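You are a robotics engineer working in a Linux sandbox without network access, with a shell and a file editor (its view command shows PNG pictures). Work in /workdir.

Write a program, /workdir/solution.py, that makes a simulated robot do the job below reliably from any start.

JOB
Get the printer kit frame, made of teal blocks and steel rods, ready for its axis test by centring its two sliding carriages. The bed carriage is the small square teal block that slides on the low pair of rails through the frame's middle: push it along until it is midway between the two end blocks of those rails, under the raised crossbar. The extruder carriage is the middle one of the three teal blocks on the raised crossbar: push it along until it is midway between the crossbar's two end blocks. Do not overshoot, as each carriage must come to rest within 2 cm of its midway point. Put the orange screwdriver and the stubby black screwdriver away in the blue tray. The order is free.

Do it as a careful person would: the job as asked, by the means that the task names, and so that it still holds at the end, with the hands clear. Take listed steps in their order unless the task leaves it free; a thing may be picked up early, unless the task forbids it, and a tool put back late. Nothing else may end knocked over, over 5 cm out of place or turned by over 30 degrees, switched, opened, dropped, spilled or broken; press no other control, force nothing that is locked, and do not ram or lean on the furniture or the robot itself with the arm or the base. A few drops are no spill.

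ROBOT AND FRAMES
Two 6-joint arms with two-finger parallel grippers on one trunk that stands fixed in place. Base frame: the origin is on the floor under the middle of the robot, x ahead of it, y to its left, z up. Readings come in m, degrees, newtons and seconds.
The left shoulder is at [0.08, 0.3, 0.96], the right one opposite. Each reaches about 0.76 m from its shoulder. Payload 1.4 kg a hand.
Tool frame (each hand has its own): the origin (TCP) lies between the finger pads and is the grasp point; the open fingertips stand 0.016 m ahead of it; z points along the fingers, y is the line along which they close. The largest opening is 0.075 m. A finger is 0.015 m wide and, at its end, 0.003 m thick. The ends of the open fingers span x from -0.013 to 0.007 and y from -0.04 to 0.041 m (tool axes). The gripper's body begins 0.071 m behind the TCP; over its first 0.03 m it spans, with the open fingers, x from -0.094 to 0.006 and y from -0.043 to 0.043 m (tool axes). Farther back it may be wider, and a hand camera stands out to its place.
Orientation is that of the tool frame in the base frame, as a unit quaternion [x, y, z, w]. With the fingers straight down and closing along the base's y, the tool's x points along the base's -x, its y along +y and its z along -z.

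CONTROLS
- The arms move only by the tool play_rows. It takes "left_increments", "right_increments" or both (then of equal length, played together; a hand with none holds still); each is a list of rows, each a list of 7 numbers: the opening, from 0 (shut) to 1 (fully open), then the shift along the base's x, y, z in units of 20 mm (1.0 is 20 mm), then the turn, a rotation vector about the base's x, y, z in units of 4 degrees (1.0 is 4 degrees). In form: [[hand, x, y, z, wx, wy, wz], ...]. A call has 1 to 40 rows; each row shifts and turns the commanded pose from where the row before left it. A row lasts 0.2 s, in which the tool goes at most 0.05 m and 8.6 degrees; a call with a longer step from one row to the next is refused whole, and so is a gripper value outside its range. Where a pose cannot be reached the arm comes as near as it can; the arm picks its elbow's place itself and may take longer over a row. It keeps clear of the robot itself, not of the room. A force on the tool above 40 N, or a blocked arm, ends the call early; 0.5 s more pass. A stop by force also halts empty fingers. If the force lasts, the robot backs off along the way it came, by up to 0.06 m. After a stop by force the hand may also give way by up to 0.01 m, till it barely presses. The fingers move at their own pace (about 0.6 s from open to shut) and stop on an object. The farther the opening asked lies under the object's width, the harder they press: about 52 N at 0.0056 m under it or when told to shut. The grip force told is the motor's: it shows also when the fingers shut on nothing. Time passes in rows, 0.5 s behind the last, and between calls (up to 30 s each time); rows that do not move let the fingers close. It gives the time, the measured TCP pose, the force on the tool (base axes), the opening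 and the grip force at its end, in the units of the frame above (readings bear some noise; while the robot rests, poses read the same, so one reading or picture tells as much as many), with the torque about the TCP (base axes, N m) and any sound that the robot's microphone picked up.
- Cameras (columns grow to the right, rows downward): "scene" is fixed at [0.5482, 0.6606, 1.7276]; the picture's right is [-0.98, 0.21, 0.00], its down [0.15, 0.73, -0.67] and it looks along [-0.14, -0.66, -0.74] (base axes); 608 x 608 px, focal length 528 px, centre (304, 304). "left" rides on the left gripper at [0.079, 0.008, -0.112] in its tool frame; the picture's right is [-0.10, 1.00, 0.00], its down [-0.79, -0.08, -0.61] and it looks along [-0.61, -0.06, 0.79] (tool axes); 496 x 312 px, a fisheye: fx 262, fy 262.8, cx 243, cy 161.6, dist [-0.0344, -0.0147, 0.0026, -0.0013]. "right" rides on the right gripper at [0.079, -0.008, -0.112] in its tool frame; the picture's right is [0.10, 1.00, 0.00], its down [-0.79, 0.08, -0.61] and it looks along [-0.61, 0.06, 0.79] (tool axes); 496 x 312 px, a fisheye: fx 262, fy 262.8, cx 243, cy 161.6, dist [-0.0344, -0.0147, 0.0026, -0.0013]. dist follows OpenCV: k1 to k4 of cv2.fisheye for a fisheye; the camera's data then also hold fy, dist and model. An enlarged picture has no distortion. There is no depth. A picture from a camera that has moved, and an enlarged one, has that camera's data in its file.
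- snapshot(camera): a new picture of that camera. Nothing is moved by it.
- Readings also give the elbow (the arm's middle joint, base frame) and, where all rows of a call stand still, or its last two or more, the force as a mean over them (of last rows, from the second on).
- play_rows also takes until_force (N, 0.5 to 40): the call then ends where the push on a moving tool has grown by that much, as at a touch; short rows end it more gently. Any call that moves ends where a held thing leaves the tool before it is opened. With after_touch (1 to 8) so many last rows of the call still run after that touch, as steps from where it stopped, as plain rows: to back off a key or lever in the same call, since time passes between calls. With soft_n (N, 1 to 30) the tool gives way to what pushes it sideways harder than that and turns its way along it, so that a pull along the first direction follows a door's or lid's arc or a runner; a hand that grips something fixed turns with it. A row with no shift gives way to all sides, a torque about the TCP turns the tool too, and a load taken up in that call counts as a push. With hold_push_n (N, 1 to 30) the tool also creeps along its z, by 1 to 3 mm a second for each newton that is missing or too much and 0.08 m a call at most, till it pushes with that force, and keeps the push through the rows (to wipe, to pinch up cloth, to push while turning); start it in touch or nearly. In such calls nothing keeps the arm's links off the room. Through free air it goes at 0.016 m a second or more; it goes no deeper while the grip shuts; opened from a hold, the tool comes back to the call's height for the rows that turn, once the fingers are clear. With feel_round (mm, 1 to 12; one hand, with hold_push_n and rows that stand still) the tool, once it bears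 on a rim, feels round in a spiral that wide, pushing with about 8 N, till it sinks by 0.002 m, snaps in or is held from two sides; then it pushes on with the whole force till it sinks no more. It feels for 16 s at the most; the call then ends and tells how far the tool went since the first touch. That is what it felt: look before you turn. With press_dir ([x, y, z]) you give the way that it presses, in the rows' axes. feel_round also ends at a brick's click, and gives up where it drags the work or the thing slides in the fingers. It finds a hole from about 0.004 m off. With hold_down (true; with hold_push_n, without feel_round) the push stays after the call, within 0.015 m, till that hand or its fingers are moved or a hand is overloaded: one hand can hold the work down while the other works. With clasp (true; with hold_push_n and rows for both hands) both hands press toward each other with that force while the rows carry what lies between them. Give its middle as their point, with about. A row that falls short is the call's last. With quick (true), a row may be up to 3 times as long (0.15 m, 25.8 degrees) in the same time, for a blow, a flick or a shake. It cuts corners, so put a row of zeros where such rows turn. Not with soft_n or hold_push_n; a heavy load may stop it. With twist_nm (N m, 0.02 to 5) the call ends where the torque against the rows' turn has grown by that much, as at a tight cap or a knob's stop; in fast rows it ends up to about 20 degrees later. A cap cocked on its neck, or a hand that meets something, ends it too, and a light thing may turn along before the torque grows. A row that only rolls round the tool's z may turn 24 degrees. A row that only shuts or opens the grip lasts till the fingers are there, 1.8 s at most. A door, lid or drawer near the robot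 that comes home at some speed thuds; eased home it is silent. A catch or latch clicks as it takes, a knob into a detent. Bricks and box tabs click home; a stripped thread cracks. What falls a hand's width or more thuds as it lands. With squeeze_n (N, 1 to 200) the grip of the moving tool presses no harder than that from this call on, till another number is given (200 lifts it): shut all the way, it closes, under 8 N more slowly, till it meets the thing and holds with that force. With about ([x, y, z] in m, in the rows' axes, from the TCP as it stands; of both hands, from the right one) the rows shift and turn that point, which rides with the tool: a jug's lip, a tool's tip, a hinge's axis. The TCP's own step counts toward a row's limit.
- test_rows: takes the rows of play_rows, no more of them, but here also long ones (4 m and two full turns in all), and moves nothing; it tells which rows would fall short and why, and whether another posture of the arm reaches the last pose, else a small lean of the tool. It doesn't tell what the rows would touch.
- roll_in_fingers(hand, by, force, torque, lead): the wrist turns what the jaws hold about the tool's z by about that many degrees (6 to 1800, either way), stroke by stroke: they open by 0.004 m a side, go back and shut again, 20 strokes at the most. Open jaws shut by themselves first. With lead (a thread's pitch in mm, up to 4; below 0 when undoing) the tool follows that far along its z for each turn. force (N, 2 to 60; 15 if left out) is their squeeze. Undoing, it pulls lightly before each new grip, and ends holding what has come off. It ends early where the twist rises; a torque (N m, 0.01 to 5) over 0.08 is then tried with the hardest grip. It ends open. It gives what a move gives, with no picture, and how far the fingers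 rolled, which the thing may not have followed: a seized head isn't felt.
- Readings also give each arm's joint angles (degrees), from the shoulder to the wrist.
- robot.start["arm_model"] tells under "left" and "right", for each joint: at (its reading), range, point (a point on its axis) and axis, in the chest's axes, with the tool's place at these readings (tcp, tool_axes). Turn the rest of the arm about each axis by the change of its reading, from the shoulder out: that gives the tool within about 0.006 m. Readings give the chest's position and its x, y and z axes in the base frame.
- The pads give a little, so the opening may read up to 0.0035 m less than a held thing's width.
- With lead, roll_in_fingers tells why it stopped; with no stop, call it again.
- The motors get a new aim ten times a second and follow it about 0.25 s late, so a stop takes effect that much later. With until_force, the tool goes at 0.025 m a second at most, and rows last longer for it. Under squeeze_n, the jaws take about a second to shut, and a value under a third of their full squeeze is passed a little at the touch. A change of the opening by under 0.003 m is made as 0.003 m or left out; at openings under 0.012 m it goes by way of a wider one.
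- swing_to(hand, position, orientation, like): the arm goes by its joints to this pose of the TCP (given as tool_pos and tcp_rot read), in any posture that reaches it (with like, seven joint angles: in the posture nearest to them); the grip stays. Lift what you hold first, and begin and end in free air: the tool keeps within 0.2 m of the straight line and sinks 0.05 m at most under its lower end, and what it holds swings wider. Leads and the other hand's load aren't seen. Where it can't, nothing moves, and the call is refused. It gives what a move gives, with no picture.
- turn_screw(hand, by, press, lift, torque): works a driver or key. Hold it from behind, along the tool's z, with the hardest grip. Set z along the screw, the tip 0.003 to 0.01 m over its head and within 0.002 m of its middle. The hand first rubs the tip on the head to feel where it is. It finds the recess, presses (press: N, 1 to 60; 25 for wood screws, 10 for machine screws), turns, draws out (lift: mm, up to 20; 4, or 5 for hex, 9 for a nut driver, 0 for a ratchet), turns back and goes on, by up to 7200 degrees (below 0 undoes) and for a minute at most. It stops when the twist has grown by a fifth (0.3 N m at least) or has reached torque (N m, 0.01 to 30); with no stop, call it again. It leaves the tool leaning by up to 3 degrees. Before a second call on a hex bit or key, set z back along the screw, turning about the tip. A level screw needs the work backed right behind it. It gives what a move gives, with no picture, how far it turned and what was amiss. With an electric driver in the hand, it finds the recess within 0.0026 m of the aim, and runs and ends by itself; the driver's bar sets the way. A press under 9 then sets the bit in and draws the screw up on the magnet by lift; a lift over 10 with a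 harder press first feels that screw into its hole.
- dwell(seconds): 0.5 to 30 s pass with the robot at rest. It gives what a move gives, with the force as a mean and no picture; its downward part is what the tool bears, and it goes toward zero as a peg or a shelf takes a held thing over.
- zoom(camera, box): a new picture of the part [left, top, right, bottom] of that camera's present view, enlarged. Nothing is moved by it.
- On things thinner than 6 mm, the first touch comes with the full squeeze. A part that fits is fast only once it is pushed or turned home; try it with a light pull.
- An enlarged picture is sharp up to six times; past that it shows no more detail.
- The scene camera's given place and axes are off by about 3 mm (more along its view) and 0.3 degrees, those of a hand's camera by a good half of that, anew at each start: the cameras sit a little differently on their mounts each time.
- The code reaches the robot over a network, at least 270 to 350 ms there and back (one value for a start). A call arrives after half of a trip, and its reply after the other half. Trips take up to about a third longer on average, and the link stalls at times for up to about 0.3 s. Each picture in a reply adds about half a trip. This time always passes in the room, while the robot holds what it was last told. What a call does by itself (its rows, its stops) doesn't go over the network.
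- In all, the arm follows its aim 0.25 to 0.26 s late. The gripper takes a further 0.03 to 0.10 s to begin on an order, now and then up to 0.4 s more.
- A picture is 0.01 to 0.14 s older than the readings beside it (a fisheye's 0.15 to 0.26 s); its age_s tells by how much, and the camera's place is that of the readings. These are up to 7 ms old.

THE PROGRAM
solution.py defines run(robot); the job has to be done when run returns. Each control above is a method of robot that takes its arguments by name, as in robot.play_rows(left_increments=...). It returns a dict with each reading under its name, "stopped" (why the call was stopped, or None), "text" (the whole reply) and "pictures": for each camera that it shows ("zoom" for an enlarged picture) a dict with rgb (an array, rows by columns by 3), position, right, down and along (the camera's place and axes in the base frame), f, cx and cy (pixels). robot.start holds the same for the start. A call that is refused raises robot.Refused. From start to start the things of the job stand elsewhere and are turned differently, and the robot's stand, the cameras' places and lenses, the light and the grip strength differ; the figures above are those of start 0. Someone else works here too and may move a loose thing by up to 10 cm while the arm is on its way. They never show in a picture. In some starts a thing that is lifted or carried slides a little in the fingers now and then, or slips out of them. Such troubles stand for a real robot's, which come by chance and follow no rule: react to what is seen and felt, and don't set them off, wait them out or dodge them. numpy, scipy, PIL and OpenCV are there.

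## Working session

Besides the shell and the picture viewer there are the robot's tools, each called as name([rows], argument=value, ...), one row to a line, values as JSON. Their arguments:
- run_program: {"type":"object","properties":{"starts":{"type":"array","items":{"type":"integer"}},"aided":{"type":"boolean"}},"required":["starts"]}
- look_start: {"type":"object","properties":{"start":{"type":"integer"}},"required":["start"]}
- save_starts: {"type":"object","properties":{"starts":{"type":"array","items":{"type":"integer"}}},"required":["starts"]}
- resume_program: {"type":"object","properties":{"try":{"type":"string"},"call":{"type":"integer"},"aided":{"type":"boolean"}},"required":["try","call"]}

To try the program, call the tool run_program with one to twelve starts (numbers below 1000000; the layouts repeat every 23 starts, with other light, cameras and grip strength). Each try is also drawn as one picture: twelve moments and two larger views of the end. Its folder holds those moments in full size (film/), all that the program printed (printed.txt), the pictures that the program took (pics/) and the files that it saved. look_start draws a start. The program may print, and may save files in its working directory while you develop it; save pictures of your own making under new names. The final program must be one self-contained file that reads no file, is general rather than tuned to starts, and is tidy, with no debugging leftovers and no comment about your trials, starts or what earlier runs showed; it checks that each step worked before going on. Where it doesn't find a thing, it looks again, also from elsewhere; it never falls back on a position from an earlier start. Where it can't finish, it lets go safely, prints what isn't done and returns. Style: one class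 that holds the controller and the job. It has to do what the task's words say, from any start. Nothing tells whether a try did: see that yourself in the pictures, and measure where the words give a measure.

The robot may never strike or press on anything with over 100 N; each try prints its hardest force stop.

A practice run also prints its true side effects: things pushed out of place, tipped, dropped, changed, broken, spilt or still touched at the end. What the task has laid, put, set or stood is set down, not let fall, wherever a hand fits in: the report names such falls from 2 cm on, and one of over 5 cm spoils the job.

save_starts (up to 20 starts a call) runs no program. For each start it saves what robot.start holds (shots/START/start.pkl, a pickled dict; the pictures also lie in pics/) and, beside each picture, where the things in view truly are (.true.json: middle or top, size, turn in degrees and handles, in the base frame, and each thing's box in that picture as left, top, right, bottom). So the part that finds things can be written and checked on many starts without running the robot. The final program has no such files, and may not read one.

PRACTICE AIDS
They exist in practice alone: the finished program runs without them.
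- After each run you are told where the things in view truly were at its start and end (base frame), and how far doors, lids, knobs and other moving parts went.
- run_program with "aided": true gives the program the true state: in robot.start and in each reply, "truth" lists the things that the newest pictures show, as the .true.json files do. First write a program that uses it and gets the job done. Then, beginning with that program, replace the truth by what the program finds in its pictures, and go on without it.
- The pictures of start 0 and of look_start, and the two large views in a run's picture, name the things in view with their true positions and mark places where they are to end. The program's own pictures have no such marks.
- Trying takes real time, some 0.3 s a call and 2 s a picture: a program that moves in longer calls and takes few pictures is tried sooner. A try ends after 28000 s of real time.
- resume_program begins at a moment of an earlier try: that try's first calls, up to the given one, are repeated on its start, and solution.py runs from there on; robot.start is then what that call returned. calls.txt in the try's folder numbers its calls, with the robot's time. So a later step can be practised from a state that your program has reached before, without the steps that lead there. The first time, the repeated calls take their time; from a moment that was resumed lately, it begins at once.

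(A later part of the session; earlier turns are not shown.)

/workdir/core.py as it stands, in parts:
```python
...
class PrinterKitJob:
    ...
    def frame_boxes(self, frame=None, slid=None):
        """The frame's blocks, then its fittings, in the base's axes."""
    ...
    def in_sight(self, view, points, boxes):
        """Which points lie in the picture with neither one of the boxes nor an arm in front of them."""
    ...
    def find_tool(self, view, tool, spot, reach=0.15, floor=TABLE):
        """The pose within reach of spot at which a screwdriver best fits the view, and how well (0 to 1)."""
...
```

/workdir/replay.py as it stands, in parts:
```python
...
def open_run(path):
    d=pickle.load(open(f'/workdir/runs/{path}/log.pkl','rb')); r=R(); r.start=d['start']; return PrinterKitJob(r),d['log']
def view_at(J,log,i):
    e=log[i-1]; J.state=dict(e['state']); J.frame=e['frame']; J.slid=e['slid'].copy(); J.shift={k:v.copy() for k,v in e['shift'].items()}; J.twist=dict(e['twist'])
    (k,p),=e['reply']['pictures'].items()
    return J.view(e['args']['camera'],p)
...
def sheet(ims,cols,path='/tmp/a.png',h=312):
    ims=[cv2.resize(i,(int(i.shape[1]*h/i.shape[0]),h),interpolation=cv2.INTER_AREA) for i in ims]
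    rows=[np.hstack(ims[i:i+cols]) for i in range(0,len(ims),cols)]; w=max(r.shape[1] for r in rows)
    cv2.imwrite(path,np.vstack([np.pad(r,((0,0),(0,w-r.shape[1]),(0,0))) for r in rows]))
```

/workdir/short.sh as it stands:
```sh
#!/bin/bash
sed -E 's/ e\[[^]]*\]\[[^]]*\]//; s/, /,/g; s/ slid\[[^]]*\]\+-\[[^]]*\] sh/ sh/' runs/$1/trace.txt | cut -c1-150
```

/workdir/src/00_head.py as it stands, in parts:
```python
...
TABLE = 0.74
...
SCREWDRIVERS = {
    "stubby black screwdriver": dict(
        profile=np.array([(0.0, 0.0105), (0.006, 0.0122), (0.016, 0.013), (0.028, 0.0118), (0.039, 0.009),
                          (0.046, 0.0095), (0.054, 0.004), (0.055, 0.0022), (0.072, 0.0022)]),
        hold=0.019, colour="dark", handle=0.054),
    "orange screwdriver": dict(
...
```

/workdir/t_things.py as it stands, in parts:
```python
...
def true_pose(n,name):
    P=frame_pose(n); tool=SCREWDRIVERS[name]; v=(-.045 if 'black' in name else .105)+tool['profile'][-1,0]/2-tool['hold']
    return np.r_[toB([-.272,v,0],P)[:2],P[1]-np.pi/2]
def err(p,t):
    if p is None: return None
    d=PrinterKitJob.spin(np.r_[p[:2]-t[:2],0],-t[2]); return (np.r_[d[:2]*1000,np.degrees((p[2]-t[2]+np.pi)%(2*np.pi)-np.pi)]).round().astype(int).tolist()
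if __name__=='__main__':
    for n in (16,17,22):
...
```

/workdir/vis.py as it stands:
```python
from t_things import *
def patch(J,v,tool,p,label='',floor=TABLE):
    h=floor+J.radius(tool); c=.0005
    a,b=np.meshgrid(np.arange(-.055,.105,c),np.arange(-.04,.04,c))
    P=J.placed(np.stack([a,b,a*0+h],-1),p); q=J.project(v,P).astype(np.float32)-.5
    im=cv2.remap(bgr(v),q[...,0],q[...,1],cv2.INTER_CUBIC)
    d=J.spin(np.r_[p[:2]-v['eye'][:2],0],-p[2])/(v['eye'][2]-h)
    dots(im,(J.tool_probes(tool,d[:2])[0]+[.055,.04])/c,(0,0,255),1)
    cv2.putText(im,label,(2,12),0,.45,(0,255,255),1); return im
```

run_program(starts=[34,39,44,24], aided=true)

```text
start 34: the program ran to its end; ended at 175 s after 101 calls; force stops 0; side effects: stubby driver is still touched; picture: runs/008_start34/film.png
truly, at the start (base frame, m): black stubby screwdriver middle [0.544, -0.148, 0.753], turned -45.0 degrees; finished parts tray middle [0.239, 0.249, 0.754], turned 116.0 degrees; orange screwdriver middle [0.438, -0.042, 0.748], turned -45.0 degrees; bed carriage middle [0.667, 0.118, 0.824], slid to -0.075 (shut -0.125, open 0.12); extruder carriage middle [0.775, 0.147, 1.031], slid to 0.1 (shut -0.085, open 0.115); teal hex driver middle [0.356, 0.366, 0.747], turned -122.0 degrees; spare nut bag middle [0.335, 0.332, 0.749], turned -45.0 degrees; steel nut bag middle [0.466, 0.25, 0.752], turned -45.0 degrees; inner tension screw middle [0.527, 0.232, 0.821], turned to 0.0 degrees (shut 0.0, open 1080.0); outer tension screw middle [0.539, 0.245, 0.821], turned to 0.0 degrees (shut 0.0, open 1080.0); inner tension plunger middle [0.532, 0.227, 0.821], slid to 0.0 (shut 0.0, open 0.002); orange pulley bag middle [0.377, 0.403, 0.751], turned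 -44.0 degrees; outer tension plunger middle [0.544, 0.24, 0.821], slid to 0.0 (shut 0.0, open 0.002); short black screw middle [0.377, 0.181, 0.744], turned 123.0 degrees; long screw bag middle [0.48, 0.407, 0.75], turned -45.0 degrees; filament offcut middle [0.569, 0.35, 0.741], turned -45.0 degrees
truly, at the end (base frame, m): black stubby screwdriver middle [0.538, -0.139, 0.78], turned -47.0 degrees; finished parts tray middle [0.239, 0.249, 0.754], turned 116.0 degrees; orange screwdriver middle [0.245, 0.259, 0.752], turned 73.0 degrees; bed carriage middle [0.723, 0.067, 0.824], slid to 0.0003 (shut -0.125, open 0.12); extruder carriage middle [0.714, 0.086, 1.03], slid to 0.0141 (shut -0.085, open 0.115); gantry motor lead middle [0.576, -0.03, 0.867]; gantry cable bundle middle [0.633, -0.013, 0.75], turned -49.0 degrees; lift cable bundle middle [0.681, 0.03, 0.75], turned 44.0 degrees; large hex key middle [0.753, -0.078, 0.743], turned -25.0 degrees; pliers handle middle [0.556, 0.127, 0.745], turned to -0.0 degrees (shut 0.0, open 24.0); maroon nut driver middle [0.829, -0.192, 0.758], turned -1.0 degrees; printer kit frame middle [0.734, 0.059, 1.002], turned -45.0 degrees; long steel rod middle [0.818, -0.014, 0.745], turned -128.0 degrees; tape lock middle [0.768, -0.322, 0.754], slid to 0.0 (shut 0.0, open 0.007); short black screw middle [0.377, 0.181, 0.744], turned 123.0 degrees; extruder cable bundle middle [0.78, 0.118, 0.815], turned -110.0 degrees
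truly, parts that move: bed carriage slides from -125 (shut) to 120 (open) mm: -75 at the start, -75 to 0.3 on the way, 0.3 at the end; extruder carriage slides from -85 (shut) to 115 (open) mm: 100 at the start, 14.1 to 100 on the way, 14.1 at the end; inner tension screw turns from 0 (shut) to 1080 (open) degrees: 0 at the start, 0 to 0 on the way, 0 at the end; outer tension screw turns from 0 (shut) to 1080 (open) degrees: 0 at the start, 0 to 0 on the way, 0 at the end; inner tension plunger slides from 0 (shut) to 2 (open) mm: 0 at the start, 0 to 0 on the way, 0 at the end; outer tension plunger slides from 0 (shut) to 2 (open) mm: 0 at the start, 0 to 0 on the way, 0 at the end; guide book cover turns from 0 (shut) to 175 (open) degrees: -0 at the start, -0 to -0 on the way, -0 at the end; pliers handle turns from 0 (shut) to 24 (open) degrees: -0 at the start, -0 to -0 on the way, -0 at the end
Traceback (most recent call last):
  File "solution.py", line 1309, in run
    J.run()
    ~~~~~^^
  File "solution.py", line 1248, in run
    self.put_away(name)
    ~~~~~~~~~~~~~^^^^^^
  File "solution.py", line 1229, in put_away
    self.place(name, grasp)
    ~~~~~~~~~~^^^^^^^^^^^^^
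  File "solution.py", line 1209, in place
    raise Unfinished("the hand that holds it finds no room in the tray")
<run_path>.Unfinished: the hand that holds it finds no room in the tray

start 39: the program ran to its end; ended at 146 s after 66 calls; force stops 0; side effects: none; picture: runs/008_start39/film.png
truly, at the start (base frame, m): black stubby screwdriver middle [0.28, -0.539, 0.753], turned -90.0 degrees; finished parts tray middle [0.337, -0.062, 0.754], turned -29.0 degrees; orange screwdriver middle [0.28, -0.389, 0.748], turned -90.0 degrees; bed carriage middle [0.555, -0.439, 0.824], slid to -0.075 (shut -0.125, open 0.12); extruder carriage middle [0.652, -0.494, 1.031], slid to 0.1 (shut -0.085, open 0.115); gantry motor lead middle [0.386, -0.479, 0.867]; tape lock middle [0.315, -0.821, 0.754], slid to 0.0 (shut 0.0, open 0.007); tape measure middle [0.311, -0.854, 0.754], turned -162.0 degrees; tape hook middle [0.305, -0.876, 0.754], slid to -0.0 (shut 0.0, open 0.5); maroon nut driver middle [0.45, -0.772, 0.758], turned -46.0 degrees; gantry cable bundle middle [0.439, -0.507, 0.75], turned -94.0 degrees; plate cleaner spray trigger middle [0.7, 0.36, 0.92], turned to -0.0 degrees (shut 0.0, open 20.0); large hex key middle [0.477, -0.638, 0.743], turned -70.0 degrees; sponge middle [0.565, 0.565, 0.756]; feed key middle [0.332, -0.921, 0.771], slid to -0.0 (shut 0.0, open 0.002); guide book cover middle [0.687, 0.148, 0.767], turned to -0.0 degrees (shut 0.0, open 175.0)
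truly, at the end (base frame, m): black stubby screwdriver middle [0.28, -0.539, 0.753], turned -90.0 degrees; finished parts tray middle [0.337, -0.062, 0.754], turned -29.0 degrees; orange screwdriver middle [0.314, -0.435, 0.748], turned -89.0 degrees; bed carriage middle [0.559, -0.513, 0.824], slid to -0.0009 (shut -0.125, open 0.12); extruder carriage middle [0.564, -0.494, 1.03], slid to 0.0125 (shut -0.085, open 0.115); gantry motor lead middle [0.386, -0.478, 0.867]; short black screw middle [0.395, -0.189, 0.744], turned 78.0 degrees; pliers handle middle [0.483, -0.353, 0.745], turned to -0.0 degrees (shut 0.0, open 24.0); gantry cable bundle middle [0.439, -0.507, 0.75], turned -94.0 degrees; blue pliers middle [0.521, -0.35, 0.745], turned -90.0 degrees; inner tension plunger middle [0.537, -0.266, 0.821], slid to 0.0 (shut 0.0, open 0.002); inner tension screw middle [0.536, -0.259, 0.821], turned to 0.0 degrees (shut 0.0, open 1080.0); steel nut bag middle [0.507, -0.203, 0.752], turned -90.0 degrees; outer tension plunger middle [0.555, -0.265, 0.821], slid to 0.0 (shut 0.0, open 0.002); lift cable bundle middle [0.503, -0.511, 0.75], turned -1.0 degrees; outer tension screw middle [0.554, -0.258, 0.821], turned to 0.0 degrees (shut 0.0, open 1080.0)
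truly, parts that move: bed carriage slides from -125 (shut) to 120 (open) mm: -75 at the start, -75 to -0.9 on the way, -0.9 at the end; extruder carriage slides from -85 (shut) to 115 (open) mm: 100 at the start, 12.5 to 100 on the way, 12.5 at the end; tape lock slides from 0 (shut) to 7 (open) mm: 0 at the start, 0 to 0 on the way, 0 at the end; tape hook slides from 0 (shut) to 500 (open) mm: -0 at the start, -0 to -0 on the way, -0 at the end; plate cleaner spray trigger turns from 0 (shut) to 20 (open) degrees: -0 at the start, -0 to -0 on the way, -0 at the end; feed key slides from 0 (shut) to 2 (open) mm: -0 at the start, -0 to -0 on the way, -0 at the end; guide book cover turns from 0 (shut) to 175 (open) degrees: -0 at the start, -0 to -0 on the way, -0 at the end; heat key slides from 0 (shut) to 2 (open) mm: -0 at the start, -0 to -0 on the way, -0 at the end
y
    grasp = self.pick(name)
  File "solution.py", line 1165, in pick
    tool, grasp = SCREWDRIVERS[name], self.plan_grasp(name)
                                      ~~~~~~~~~~~~~~~^^^^^^
  File "solution.py", line 1305, in plan_grasp
    p = super().plan_grasp(name); note("GRASP", name, p["side"], p["own_axes"][:, 2].round(2), p["own_axes"][0, 0].round(1), mm(p.get("dbg", 0))); return p
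  File "solution.py", line 1122, in plan_grasp
    raise Unfinished("neither hand can take it from where it lies to the tray")
<run_path>.Unfinished: neither hand can take it from where it lies to the tray

start 44: the program ran to its end; ended at 440 s after 175 calls; force stops 0; side effects: none; picture: runs/008_start44/film.png
truly, at the start (base frame, m): black stubby screwdriver middle [0.33, -0.539, 0.753], turned -90.0 degrees; finished parts tray middle [0.342, 0.017, 0.754], turned 91.0 degrees; orange screwdriver middle [0.33, -0.389, 0.748], turned -90.0 degrees; bed carriage middle [0.605, -0.439, 0.824], slid to -0.075 (shut -0.125, open 0.12); extruder carriage middle [0.702, -0.494, 1.031], slid to 0.1 (shut -0.085, open 0.115); tape lock middle [0.365, -0.821, 0.754], slid to 0.0 (shut 0.0, open 0.007); gantry motor lead middle [0.436, -0.479, 0.867]; tape measure middle [0.361, -0.854, 0.754], turned -162.0 degrees; tape hook middle [0.355, -0.876, 0.754], slid to -0.0 (shut 0.0, open 0.5); maroon nut driver middle [0.5, -0.772, 0.758], turned -46.0 degrees; gantry cable bundle middle [0.489, -0.507, 0.75], turned -94.0 degrees; plate cleaner spray trigger middle [0.75, 0.36, 0.92], turned to -0.0 degrees (shut 0.0, open 20.0); feed key middle [0.382, -0.921, 0.771], slid to -0.0 (shut 0.0, open 0.002); sponge middle [0.615, 0.565, 0.756]; large hex key middle [0.527, -0.638, 0.743], turned -70.0 degrees; heat key middle [0.405, -0.921, 0.771], slid to -0.0 (shut 0.0, open 0.002)
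truly, at the end (base frame, m): black stubby screwdriver middle [0.333, 0.058, 0.757], turned 24.0 degrees; finished parts tray middle [0.342, 0.017, 0.754], turned 91.0 degrees; orange screwdriver middle [0.344, 0.023, 0.752], turned 48.0 degrees; bed carriage middle [0.609, -0.513, 0.824], slid to -0.0004 (shut -0.125, open 0.12); extruder carriage middle [0.613, -0.494, 1.03], slid to 0.0114 (shut -0.085, open 0.115); gantry motor lead middle [0.436, -0.478, 0.867]; tape lock middle [0.365, -0.821, 0.754], slid to 0.0 (shut 0.0, open 0.007)
truly, parts that move: bed carriage slides from -125 (shut) to 120 (open) mm: -75 at the start, -75 to -0.4 on the way, -0.4 at the end; extruder carriage slides from -85 (shut) to 115 (open) mm: 100 at the start, 11.4 to 100 on the way, 11.4 at the end; tape lock slides from 0 (shut) to 7 (open) mm: 0 at the start, 0 to 0 on the way, 0 at the end; tape hook slides from 0 (shut) to 500 (open) mm: -0 at the start, -0 to -0 on the way, -0 at the end; plate cleaner spray trigger turns from 0 (shut) to 20 (open) degrees: -0 at the start, -0 to -0 on the way, -0 at the end; feed key slides from 0 (shut) to 2 (open) mm: -0 at the start, -0 to -0 on the way, -0 at the end; heat key slides from 0 (shut) to 2 (open) mm: -0 at the start, -0 to -0 on the way, -0 at the end; print key slides from 0 (shut) to 2 (open) mm: -0 at the start, -0 to -0 on the way, -0 at the end
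   STOP 121 stopped in row 5 (right hand): the held thing left the tool; the commanded pose is now the measured one

start 24: the program ran to its end; ended at 329 s after 141 calls; force stops 0; side effects: none; picture: runs/008_start24/film.png
truly, at the start (base frame, m): black stubby screwdriver middle [0.544, -0.218, 0.753], turned -45.0 degrees; finished parts tray middle [0.244, 0.108, 0.754], turned 141.0 degrees; orange screwdriver middle [0.438, -0.113, 0.748], turned -45.0 degrees; bed carriage middle [0.667, 0.047, 0.824], slid to -0.075 (shut -0.125, open 0.12); extruder carriage middle [0.775, 0.076, 1.031], slid to 0.1 (shut -0.085, open 0.115); teal hex driver middle [0.356, 0.295, 0.747], turned -122.0 degrees; orange pulley bag middle [0.377, 0.333, 0.751], turned -44.0 degrees; spare nut bag middle [0.335, 0.261, 0.749], turned -45.0 degrees; long screw bag middle [0.48, 0.337, 0.75], turned -45.0 degrees; steel nut bag middle [0.466, 0.18, 0.752], turned -45.0 degrees; inner tension screw middle [0.527, 0.161, 0.821], turned to 0.0 degrees (shut 0.0, open 1080.0); outer tension plunger middle [0.544, 0.17, 0.821], slid to 0.0 (shut 0.0, open 0.002); inner tension plunger middle [0.532, 0.156, 0.821], slid to 0.0 (shut 0.0, open 0.002); print spatula middle [0.34, 0.463, 0.776], turned -155.0 degrees; long black screw middle [0.553, 0.363, 0.743], turned -46.0 degrees; motor screw bag middle [0.54, 0.423, 0.75], turned -45.0 degrees
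truly, at the end (base frame, m): black stubby screwdriver middle [0.214, 0.143, 0.757], turned 68.0 degrees; finished parts tray middle [0.244, 0.108, 0.754], turned 141.0 degrees; orange screwdriver middle [0.243, 0.124, 0.752], turned 98.0 degrees; bed carriage middle [0.723, -0.003, 0.824], slid to -0.0 (shut -0.125, open 0.12); extruder carriage middle [0.713, 0.014, 1.03], slid to 0.0124 (shut -0.085, open 0.115); guide book cover middle [0.346, 0.555, 0.767], turned to -0.0 degrees (shut 0.0, open 175.0); assembly guide book middle [0.346, 0.555, 0.755], turned -52.0 degrees; white tool tray middle [0.359, 0.579, 0.767], turned -52.0 degrees; print spatula middle [0.34, 0.463, 0.776], turned -155.0 degrees; orange pulley bag middle [0.377, 0.333, 0.751], turned -44.0 degrees; spare nut bag middle [0.335, 0.261, 0.749], turned -45.0 degrees
truly, parts that move: bed carriage slides from -125 (shut) to 120 (open) mm: -75 at the start, -75 to -0 on the way, -0 at the end; extruder carriage slides from -85 (shut) to 115 (open) mm: 100 at the start, 12.4 to 100 on the way, 12.4 at the end; inner tension screw turns from 0 (shut) to 1080 (open) degrees: 0 at the start, 0 to 0 on the way, 0 at the end; outer tension plunger slides from 0 (shut) to 2 (open) mm: 0 at the start, 0 to 0 on the way, 0 at the end; inner tension plunger slides from 0 (shut) to 2 (open) mm: 0 at the start, 0 to 0 on the way, 0 at the end; guide book cover turns from 0 (shut) to 175 (open) degrees: -0 at the start, -0 to -0 on the way, -0 at the end; tape lock slides from 0 (shut) to 7 (open) mm: 0 at the start, 0 to 0 on the way, 0 at the end; pliers handle turns from 0 (shut) to 24 (open) degrees: -0 at the start, -0 to -0 on the way, -0 at the end
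```

```bash
cd /workdir && ./short.sh 008_start34 | grep -E "gauge|PUSH" | cut -c1-110; grep -h TRUE runs/008*/trace.txt | sed -E 's/.*gauge (.) (.) (True|False).*-> (\[[^]]*\]).*TRUE(.*)/\1\2 \3 \4 \5/' | tr '\n' ';'; echo; ./short.sh 008_start34 | sed -n '/tray s/,$p' | grep -v "^  *File\|^    " | head -90
```

```text
  3 gauge s 0 True [74,89] -> [75,89] 139/148 sd[2,2,2] slid[75,90]+-[1.3,1.2] TRUE[75,90]
  3 PUSH 0 left [0.013 0.037 0.313 0.943]
 12 gauge s 0 False [50,89] -> [50,89] 101/123 sd[2,2,2] slid[-117,90]+-[12.0,1.3] TRUE[52,90]
 13 gauge l 0 True [50,89] -> [51,89] 101/146 sd[1,2,1] slid[51,89]+-[2.9,3.4] TRUE[52,90]
 15 gauge s 0 False [21,89] -> [21,89] 100/111 sd[2,2,2] slid[-117,90]+-[12.0,1.3] TRUE[23,90]
 16 gauge l 0 True [21,89] -> [22,89] 98/135 sd[1,2,1] slid[22,89]+-[3.8,12.0] TRUE[23,90]
 18 gauge s 0 False [10,89] -> [10,89] 98/106 sd[2,2,2] slid[-117,90]+-[12.0,1.3] TRUE[11,90]
 19 gauge l 0 False [10,89] -> [10,89] 93/131 sd[1,2,1] slid[7,89]+-[3.7,12.0] TRUE[11,90]
 21 gauge s 0 False [0,89] -> [0,89] 98/106 sd[2,2,2] slid[-117,90]+-[12.0,1.3] TRUE[0,90]
 22 gauge l 0 False [0,89] -> [0,89] 93/130 sd[1,2,1] slid[0,89]+-[4.3,12.0] TRUE[0,90]
 27 gauge s 0 True [0,89] -> [1,89] 134/147 sd[2,2,2] slid[1,90]+-[1.5,1.2] TRUE[0,90]
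 28 gauge s 1 True [1,89] -> [1,89] 239/256 sd[2,2,2] slid[0,89]+-[1.4,0.9] TRUE[0,90]
 28 PUSH 1 left [0.027 0.057 0.345 0.933]
 37 gauge s 1 True [1,63] -> [1,56] 174/193 sd[2,2,2] slid[1,56]+-[1.7,1.1] TRUE[0,56]
 39 gauge s 1 True [1,27] -> [1,26] 161/180 sd[2,2,2] slid[1,26]+-[1.5,1.1] TRUE[0,27]
 41 gauge s 1 True [1,11] -> [1,11] 167/190 sd[2,2,2] slid[1,11]+-[1.7,0.9] TRUE[0,12]
 43 gauge s 1 True [1,3] -> [1,3] 165/188 sd[2,2,2] slid[0,3]+-[1.7,0.9] TRUE[0,4]
 48 gauge s 1 True [1,3] -> [1,3] 232/247 sd[2,2,2] slid[0,3]+-[1.4,0.9] TRUE[0,4]
s0 True [75, 89] [75, 90];s0 True [46, 89] [46, 90];s0 True [20, 89] [20, 90];s0 True [8, 89] [8, 90];s0 True [0, 89] [0, 90];s0 True [0, 89] [0, 90];s1 True [0, 89] [0, 90];s1 True [0, 60] [0, 60];s1 True [0, 29] [0, 28];s1 True [0, 12] [0, 12];s1 True [0, 2] [0, 2];s1 True [0, 2] [0, 2];s0 True [75, 89] [75, 90];s0 False [50, 89] [52, 90];l0 True [51, 89] [52, 90];s0 False [21, 89] [23, 90];l0 True [22, 89] [23, 90];s0 False [10, 89] [11, 90];l0 False [10, 89] [11, 90];s0 False [0, 89] [0, 90];l0 False [0, 89] [0, 90];s0 True [1, 89] [0, 90];s1 True [1, 89] [0, 90];s1 True [1, 56] [0, 56];s1 True [1, 26] [0, 27];s1 True [1, 11] [0, 12];s1 True [1, 3] [0, 4];s1 True [1, 3] [0, 4];s0 True [75, 89] [75, 90];s0 True [57, 89] [56, 90];s0 True [25, 89] [24, 90];s0 True [12, 89] [11, 90];s0 True [2, 89] [1, 90];s0 True [2, 89] [1, 90];s1 True [2, 89] [1, 90];s1 True [2, 44] [1, 44];s1 True [2, 20] [1, 21];s1 True [2, 9] [1, 10];s1 True [2, 2] [1, 2];s1 True [2, 1] [1, 2];s0 True [75, 90] [75, 90];s0 True [57, 90] [56, 90];s0 True [25, 90] [24, 90];s0 True [11, 90] [11, 90];s0 True [1, 90] [0, 90];s0 True [1, 90] [0, 90];s1 True [1, 90] [0, 90];s1 True [1, 62] [0, 61];s1 True [1, 29] [0, 28];s1 True [1, 12] [0, 12];s1 True [1, 1] [0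, 1];s1 True [1, 1] [0, 1];
 50 tray s [330,60] [232,252,116] 0.76 [-0.0,-0.0,-0.0] [0,0,0]
 52 tool s orange [330,60] 0.14 [413,-18,314] 0.68
 53 tool s orange [490,280] 0.14 [518,179,250] 0.0
 54 tool s orange [470,-160] 0.14 [412,-18,314] 0.69
 54 GRASP orange screwdriver left [ 0.12  0.14 -0.98] -1.0 [13,4]
 55 grip l 0.48 36 0.0
 56 travel l [409,-15,826] t 107
 57 sight l 71/126 sd[2,1,3] sh[-8,3,-4] tw[-0.4,-0.3,2.3]
 57 tool l orange [412,-18] 0.025 [401,-16,138] 0.67
 57 GRASP orange screwdriver left [-0.12 -0.   -0.99] 1.0 [8,7]
 58 grip l 0.48 36 0.0
 59 travel l [396,-16,815] t 111
 60 sight l 64/118 sd[2,1,2] sh[-12,1,-4] tw[-0.3,-0.4,3.0]
 60 tool l orange [401,-16] 0.025 [403,-19,314] 0.59
 60 GRASP orange screwdriver left [ 0.12  0.07 -0.99] -1.0 [14,5]
 61 grip l 0.48 36 0.1
 62 travel l [398,-13,816] t 114
 63 sight l 68/117 sd[2,1,2] sh[-9,2,-5] tw[-0.5,-0.4,2.7]
 63 tool l orange [403,-19] 0.025 [409,-23,310] 0.54
 64   glide l [6,-8,4] off [3,-1,6] z 825 F [-9,9,-1] 
 65   glide l [-3,1,-6] off [2,-1,4] z 823 F [-1,0,2] 
 66 sight l 60/102 sd[3,2,3] sh[-8,3,-4] tw[-0.7,-0.1,2.6]
 66 tool l orange [409,-23] 0.025 [410,-22,311] 0.69
 67   glide l [-2,2,-39] off [1,-2,1] z 785 F [0,0,1] 
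 68   glide l [-1,2,-1] off [-2,1,-5] z 779 F [3,-2,1] 
 69   glide l [2,-1,5] off [-1,1,-5] z 779 F [1,-2,0] 
 70 sight l 65/102 sd[2,1,2] sh[-8,2,-8] tw[-0.8,-1.1,3.1]
 70 tool l orange [410,-22] 0.025 [406,-16,313] 0.65
 71   glide l [-4,6,-19] off [-1,-2,3] z 759 F [-6,5,1] 
 72   glide l [1,2,-3] off [-1,0,3] z 759 F [-5,3,1] 
 73 grip l 0.0 15 56.8
 74   glide l [0,1,61] off [-3,4,-15] z 804 F [-1,0,-2] 
 75 travel l [231,221,834] t 137
 76 sight l 45/59 sd[3,3,4] sh[-10,4,-5] tw[0.4,-1.4,2.0]
 76 tray l [232,252] [233,256,116] 0.93 [-0.1,-0.5,0.0] [0,0,4]
 77   glide l [-1,3,-18] off [1,0,2] z 826 F [0,-1,1] 
 78   glide l [-1,0,-2] off [-1,1,-1] z 823 F [-1,-1,1] 
 79   glide l [1,-1,-29] off [2,0,0] z 794 F [0,-1,2] 
 80   glide l [-2,0,-30] off [0,1,3] z 767 F [-4,-1,10] 
 81   glide l [0,-1,-3] off [0,0,3] z 767 F [2,-1,12] 
 82 grip l 0.32 25 0.1
 83   glide l [0,0,60] off [-7,1,-11] z 817 F [0,1,-3] 
 84 sight l 29/46 sd[7,7,5] sh[-12,6,-3] tw[0.5,-1.3,1.8]
 84 tool l orange [228,231] 0.025 [227,236,74] 0.87
 86 tray s [270,300] [233,251,116] 0.74 [0.0,0.0,-0.0] [0,0,0]
 88 tool s dark [470,-120] 0.14 [522,-128,315] 0.73
 88 GRASP stubby black screwdriver left [ 0.67  0.05 -0.74] -0.7 [9,11]
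 89 grip l 0.61 46 0.0
 90 travel l [517,-126,827] t 160
 91 sight l 25/46 sd[3,3,2] sh[-12,4,-5] tw[0.4,-1.6,2.8]
 91 tool l dark [522,-128] 0.025 [520,-131,313] 0.77
 92   glide l [-3,2,-8] off [0,1,-1] z 817 F [-4,4,1] 
 93 sight l 23/46 sd[4,3,3] sh[-12,4,-5] tw[0.4,-1.6,2.8]
 93 tool l dark [520,-131] 0.025 [520,-131,314] 0.82
 94   glide l [0,-1,-34] off [1,-1,4] z 787 F [3,-4,1] 
 95   glide l [-1,1,-4] off [-1,1,-10] z 773 F [-2,2,0] 
 96   glide l [1,-1,10] off [-3,3,-10] z 773 F [-3,2,-2] 
 97 sight l 27/45 sd[4,5,2] sh[-9,4,-8] tw[0.0,-1.4,1.8]
 97 tool l dark [520,-131] 0.025 [521,-131,315] 0.79
 98   glide l [1,-2,-14] off [4,-3,11] z 766 F [1,-3,-1] 
 99   glide l [-4,3,-11] off [2,0,6] z 761 F [-11,11,2] 
100 grip l 0.0 25 57.1
101   glide l [-2,1,56] off [-5,6,-26] z 792 F [-2,3,-2] 
101 Traceback (most recent call last):
<run_path>.Unfinished: the hand that holds it finds no room in the tray

101 END 174.6 {'blue tray': [233,251,116],'orange screwdriver': [227,236,74],'stubby black screwdriver': [521,-131,315]} [1,3]
```

```bash
cd /workdir && ./short.sh 008_start39 | sed -n '/tray s/,/Traceback/p'; echo;  ./short.sh 008_start44 | sed -n '/tray s/,$p' | grep -v "sight" 
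```

```text
 50 tray s [350,-200] [341,-61,151] 0.87 [-0.0,0.1,-0.0] [0,0,1]
 52 tool s orange [350,-200] 0.14 [288,-343,89] 0.47
 53 tool s orange [590,-180] 0.14 [531,-287,250] 0.0
 54 tool s orange [270,-420] 0.14 [287,-357,271] 0.5
 55 tool s orange [350,20] 0.14 None 0.0
 56 travel r [277,-645,852] t 119
 57 sight r 108/164 sd[1,1,1] sh[1,0,-7] tw[1.6,-0.9,1.0]
 57 tool r orange [310,-600] 0.14 [410,-644,250] 0.0
 59 travel r [254,-365,899] t 132
 60 sight r 79/119 sd[1,1,2] sh[3,-2,-5] tw[0.8,-1.3,-0.2]
 60 tool r orange [250,-380] 0.14 [280,-361,269] 0.76
 60 GRASP orange screwdriver right [ 0.24  0.07 -0.97] -1.0 [11,5]
 61 grip r 0.48 36 0.1
 62 travel r [280,-356,821] t 142
 63 sight r 91/149 sd[1,1,2] sh[3,1,-2] tw[-0.8,-0.6,1.0]
 63 tool r orange [280,-361] 0.025 [281,-355,270] 0.75
 64   glide r [0,4,-5] off [-4,0,-3] z 816 F [-4,0,1] 
 65   glide r [4,0,3] off [0,1,-1] z 818 F [-2,-1,-2] 
 66 sight r 90/140 sd[1,1,2] sh[3,-1,-6] tw[-2.0,0.5,1.4]
 66 tool r orange [281,-355] 0.025 [310,-370,111] 0.33
 66 tool r orange [281,-355] 0.14 [315,-384,91] 0.73
 66 Traceback (most recent call last):

 48 tray s [550,-180] [586,-347,190] 0.07 [-0.0,0.0,-0.0] [0,0,0]
 49 tray s [310,-240] [334,14,1] 0.63 [-0.0,-0.0,0.0] [0,0,0]
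 50 tray s [330,-460] None 0.0 [0.0,0.0,0.0] [0,0,0]
 51 tray s [330,-20] [338,19,91] 0.96 [-0.0,0.0,-0.0] [0,0,0]
 53 tool s orange [550,-180] 0.14 None 0.0
 54 tool s orange [310,-240] 0.14 [328,-354,271] 0.52
 55 tool s orange [330,-460] 0.14 [329,-352,98] 0.52
 56 tool s orange [590,-240] 0.14 [606,-377,250] 0.0
 57 travel r [288,-623,866] t 110
 58 tool r orange [330,-600] 0.14 [403,-581,250] 0.0
 59 travel r [295,-346,899] t 119
 60 tool r orange [310,-380] 0.14 [323,-361,270] 0.88
 60 GRASP orange screwdriver right [ 0.24  0.07 -0.97] -1.0 [11,5]
 61 grip r 0.48 36 0.1
 62 travel r [324,-355,822] t 127
 63 tool r orange [323,-361] 0.025 [323,-355,270] 0.77
 64   glide r [-8,-2,-7] off [1,0,-1] z 818 F [-2,2,1] 
 65 tool r orange [323,-355] 0.025 [323,-355,269] 0.78
 66   glide r [-1,-1,-32] off [-1,1,0] z 784 F [1,1,3] 
 67 tool r orange [323,-355] 0.025 [323,-356,268] 0.85
 68   glide r [1,-1,-29] off [2,-1,0] z 756 F [0,2,2] 
 69   glide r [-2,1,0] off [2,-1,0] z 756 F [3,0,1] 
 70 grip r 0.0 15 59.0
 71   glide r [5,0,64] off [-3,1,-5] z 814 F [0,0,-4] 
 72 travel r [325,-7,831] t 146
 73 tray r [338,19] [342,25,90] 0.92 [-0.7,-0.6,0.0] [0,0,2]
 74   glide r [-2,7,-8] off [-1,0,-1] z 823 F [-3,-4,0] 
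 75   glide r [1,0,-29] off [2,3,4] z 798 F [0,0,2] 
 76   glide r [-2,-3,-4] off [-1,-1,-2] z 792 F [0,1,1] 
 77   glide r [1,1,2] off [-1,-1,-2] z 792 F [0,0,0] 
 78   glide r [1,1,-28] off [1,1,3] z 767 F [1,0,2] 
 79   glide r [-1,-1,-3] off [0,0,0] z 764 F [0,0,1] 
 80 grip r 0.32 24 0.1
 81   glide r [0,0,60] off [-3,-3,-11] z 812 F [-2,-3,-2] 
 82 tool r orange [327,5] 0.025 [327,10,47] 0.84
 84 tray s [350,20] [339,19,91] 0.84 [-0.0,0.0,0.0] [0,0,0]
 86 tool s dark [550,-180] 0.14 [607,-310,264] 0.42
 87 tool s dark [310,-240] 0.14 [268,-372,214] 0.39
 88 tool s dark [330,-460] 0.14 [330,-511,262] 0.65
 89 tool s dark [270,-600] 0.14 [331,-515,274] 0.62
 90 travel r [239,-549,862] t 175
 91 tool r dark [270,-580] 0.14 [310,-521,275] 0.64
 92 travel r [333,-332,902] t 186
 93 tool r dark [270,-420] 0.14 [369,-358,335] 0.34
 94 travel r [55,-557,949] t 195
 95 travel l [289,26,842] t 202
 96 tool l dark [310,-60] 0.14 [256,41,89] 0.35
 97 travel l [47,563,936] t 211
 98 travel r [599,-239,896] t 218
 99 tool r dark [590,-220] 0.14 [554,-109,14] 0.5
101 travel r [292,-626,839] t 232
102 tool r dark [330,-640] 0.14 [454,-573,119] 0.49
103 travel r [463,-324,871] t 243
104 tool r dark [470,-380] 0.14 [571,-507,251] 0.6
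105 travel r [484,-75,840] t 249
106 tool r dark [550,-20] 0.14 [533,-44,277] 0.27
109 travel r [502,-682,912] t 274
110 tool r dark [490,-660] 0.14 [401,-534,182] 0.41
110 SUBSTITUTE stubby black screwdriver [330,-522,270]
110 GRASP stubby black screwdriver right [ 0.    0.28 -0.96] -1.0 [20,5]
111 grip r 0.61 46 0.0
112 travel r [326,-520,823] t 286
113 tool r dark [330,-522] 0.025 [326,-521,268] 0.66
114   glide r [-1,3,3] off [0,0,0] z 823 F [-2,2,0] 
115 tool r dark [326,-521] 0.025 [325,-519,269] 0.65
116   glide r [1,2,-33] off [4,-1,4] z 792 F [0,0,1] 
117   glide r [-4,1,-4] off [0,1,0] z 789 F [0,-1,2] 
118 tool r dark [325,-519] 0.025 [324,-517,274] 0.66
119   glide r [-4,1,-30] off [0,-2,0] z 760 F [-1,0,1] 
120 grip r 0.0 26 58.4
121   glide r [0,1,64] off [-4,5,-19] z 805 F [-1,0,0] stopped in row 5 (right hand): the held thing left the tool; the commanded pose is now the meas
123 tool s dark [330,-460] 0.14 [325,-505,295] 0.57
124 tool s dark [410,-600] 0.14 [322,-501,289] 0.6
125 tool s dark [210,-420] 0.14 [323,-502,290] 0.55
126 tool s dark [410,-380] 0.14 [323,-505,289] 0.59
127 travel r [279,-480,853] t 310
128 tool r dark [330,-540] 0.14 [315,-506,290] 0.68
128 GRASP stubby black screwdriver right [ 0.47  0.24 -0.85] -0.9 [34,4]
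129 grip r 0.61 46 0.0
130 travel r [307,-495,822] t 316
131 tool r dark [315,-506] 0.025 [316,-504,285] 0.76
132   glide r [4,-4,-1] off [2,-1,2] z 826 F [-3,2,0] 
133   glide r [-2,1,-2] off [1,0,0] z 824 F [-4,3,0] 
134 tool r dark [316,-504] 0.025 [318,-505,285] 0.78
135   glide r [1,-1,-36] off [2,-2,2] z 791 F [0,0,2] 
136   glide r [-2,2,-2] off [0,0,0] z 789 F [0,-1,2] 
137 tool r dark [318,-505] 0.025 [315,-504,286] 0.75
138   glide r [-3,1,-28] off [0,0,0] z 761 F [2,2,4] 
139 grip r 0.0 26 59.4
140   glide r [0,0,63] off [-6,5,-9] z 815 F [-1,1,-6] 
141 travel r [363,-24,836] t 339
142 tray r [339,19] [332,26,91] 0.87 [-0.7,-0.6,-0.1] [0,2,-2]
143   glide r [-59,65,-4] off [-1,1,-6] z 823 F [1,-1,-1] 
144   glide r [1,-1,6] off [0,2,0] z 829 F [2,3,-2] 
145   glide r [0,-2,-30] off [0,2,7] z 806 F [0,0,2] 
146   glide r [0,-2,-7] off [0,0,1] z 800 F [0,0,2] 
147   glide r [0,0,-31] off [0,0,1] z 770 F [0,1,1] 
148 grip r 0.45 34 0.0
149   glide r [0,0,60] off [-3,-3,-11] z 818 F [0,1,-2] 
150 tool r dark [312,51] 0.025 [304,60,99] 0.24
150 tool r dark [312,51] 0.14 [250,86,83] 0.34
152 tool s dark [330,60] 0.14 [313,54,25] 0.43
153 tool s dark [330,-160] 0.14 [410,-22,96] 0.22
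154 tool s dark [270,160] 0.14 [313,55,21] 0.44
155 tool s dark [510,80] 0.14 [559,76,84] 0.44
156 travel r [290,42,923] t 365
157 tool r dark [270,40] 0.14 [311,49,27] 0.55
158 travel r [478,-4,843] t 371
159 tool r dark [510,60] 0.14 [534,126,86] 0.25
160 travel r [239,-55,853] t 376
161 tool r dark [270,0] 0.14 [245,91,89] 0.4
162 travel r [54,-553,947] t 385
163 travel l [319,194,909] t 391
164 tool l dark [330,180] 0.14 [304,68,6] 0.36
165 travel l [50,566,939] t 398
166 travel r [236,-538,845] t 403
167 tool r dark [270,-560] 0.14 [219,-688,273] 0.5
168 travel r [416,-161,859] t 411
169 tool r dark [470,-140] 0.14 [364,-55,168] 0.3
170 travel r [248,-376,862] t 416
171 tool r dark [270,-340] 0.14 [391,-361,207] 0.52
172 travel r [45,-562,945] t 424
173 travel l [482,136,856] t 431
174 tool l dark [490,40] 0.14 [542,144,74] 0.39
174 SUBSTITUTE stubby black screwdriver [317,51,24]
175 travel l [60,571,942] t 440
175 END 439.6 {'blue tray': [332,26,91],'orange screwdriver': [327,10,47],'stubby black screwdriver': [317,51,24]} [1,1]
```

```bash
cd /workdir && cat > data.py <<'E'
from vis import *
import glob
TN = {"stubby black screwdriver": "black stubby screwdriver", "orange screwdriver": "orange screwdriver"}
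NAME={'dark':"stubby black screwdriver",'orange':"orange screwdriver"}
def cases(pattern='00[78]*'):
    for path in sorted(glob.glob(f'/workdir/runs/{pattern}/log.pkl')):
        run=path.split('/')[-2]; n=int(run.split('start')[1])%23; J,log=open_run(run); T={}
        for i,e in enumerate(log,1):
            for t in e['reply'].get('truth') or []: T[t['name']]=t
            if not e.get('finds'): continue
            v=dict(view_at(J,log,i),**e['finds'][0][5]); poses={}
            for name,tool in SCREWDRIVERS.items():
                t=T.get(TN[name])
                if t is None: poses[name]=(true_pose(n,name),TABLE); continue
                y=np.radians(t['yaw']); poses[name]=(np.r_[t['centre'][:2]-(tool['profile'][-1,0]/2-tool['hold'])*np.array([np.cos(y),np.sin(y)]),y],t['foot_top_z'][0])
            yield run,i,J,v,e['finds'],poses
if __name__=='__main__':
    name=NAME[sys.argv[1]]; tool=SCREWDRIVERS[name]; ims=[]
    for run,i,J,v,finds,poses in cases():
        t,fl=poses[name]
        if not any(f[0]==sys.argv[1] for f in finds) or not J.in_sight(v,np.array([[*t[:2],.76]]),J.frame_boxes()[:1])[0]: continue
        p,m=J.find_tool(v,tool,t,.015,fl)
        if p is None: p=t
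        ims.append(patch(J,v,tool,p,f'{run[2:3]}.{run[9:]}#{i}{v["name"][0]} {m:.2f} {err(p,t)}',fl))
    print(len(ims)); sheet(ims[:48],6,h=135)
E
python3 data.py dark
```

```text
52
```

View /tmp/a.png

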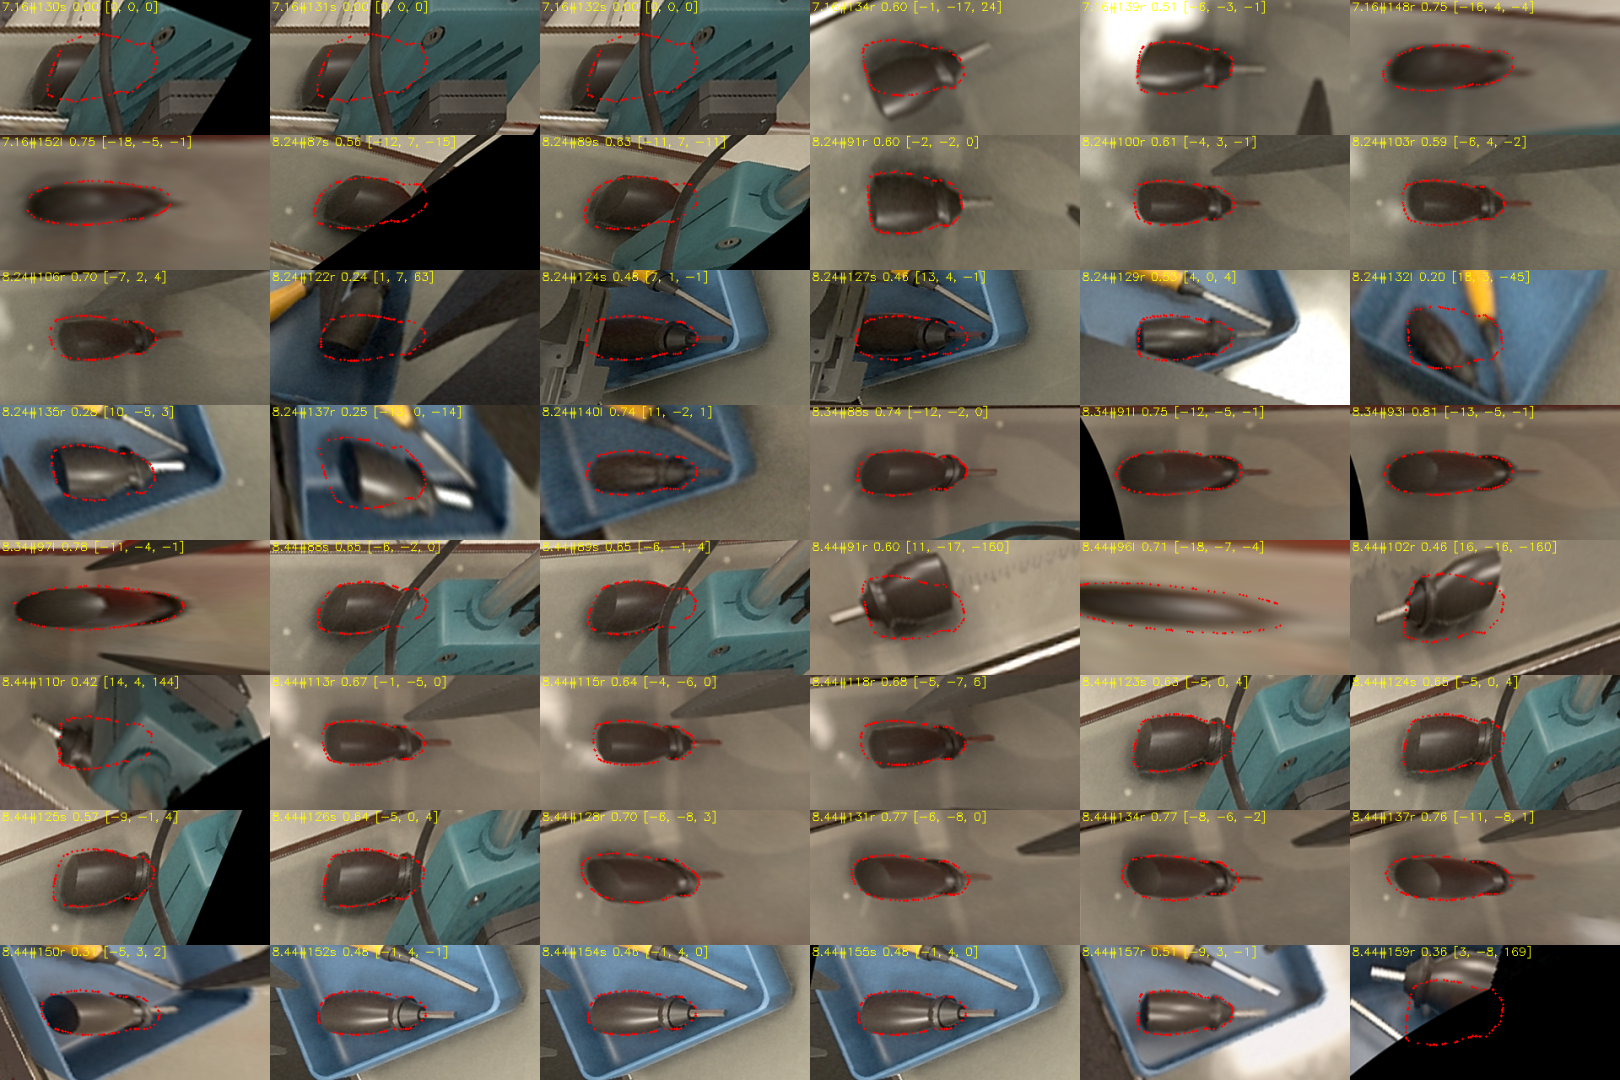

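```bash
cd /workdir && cat > /tmp/neg.py <<'E'
import sys; sys.path.insert(0,'/workdir')
from data import *
out=[]
for run,i,J,v,finds,poses in cases():
    for col,spot,reach,p,m,_ in finds:
        if col==sys.argv[1] and p is not None and np.linalg.norm(p[:2]-poses[NAME[col]][0][:2])>.035:
            out.append((m,patch(J,v,SCREWDRIVERS[NAME[col]],p,f'{run[2:3]}.{run[9:]}#{i}{v["name"][0]} {m:.2f}')))
out.sort(key=lambda o:-o[0]); sheet([o[1] for o in out[:24]],6,h=135)
E
python3 /tmp/neg.py dark; cp /tmp/a.png /tmp/b.png; python3 data.py orange
```

```text
36
```

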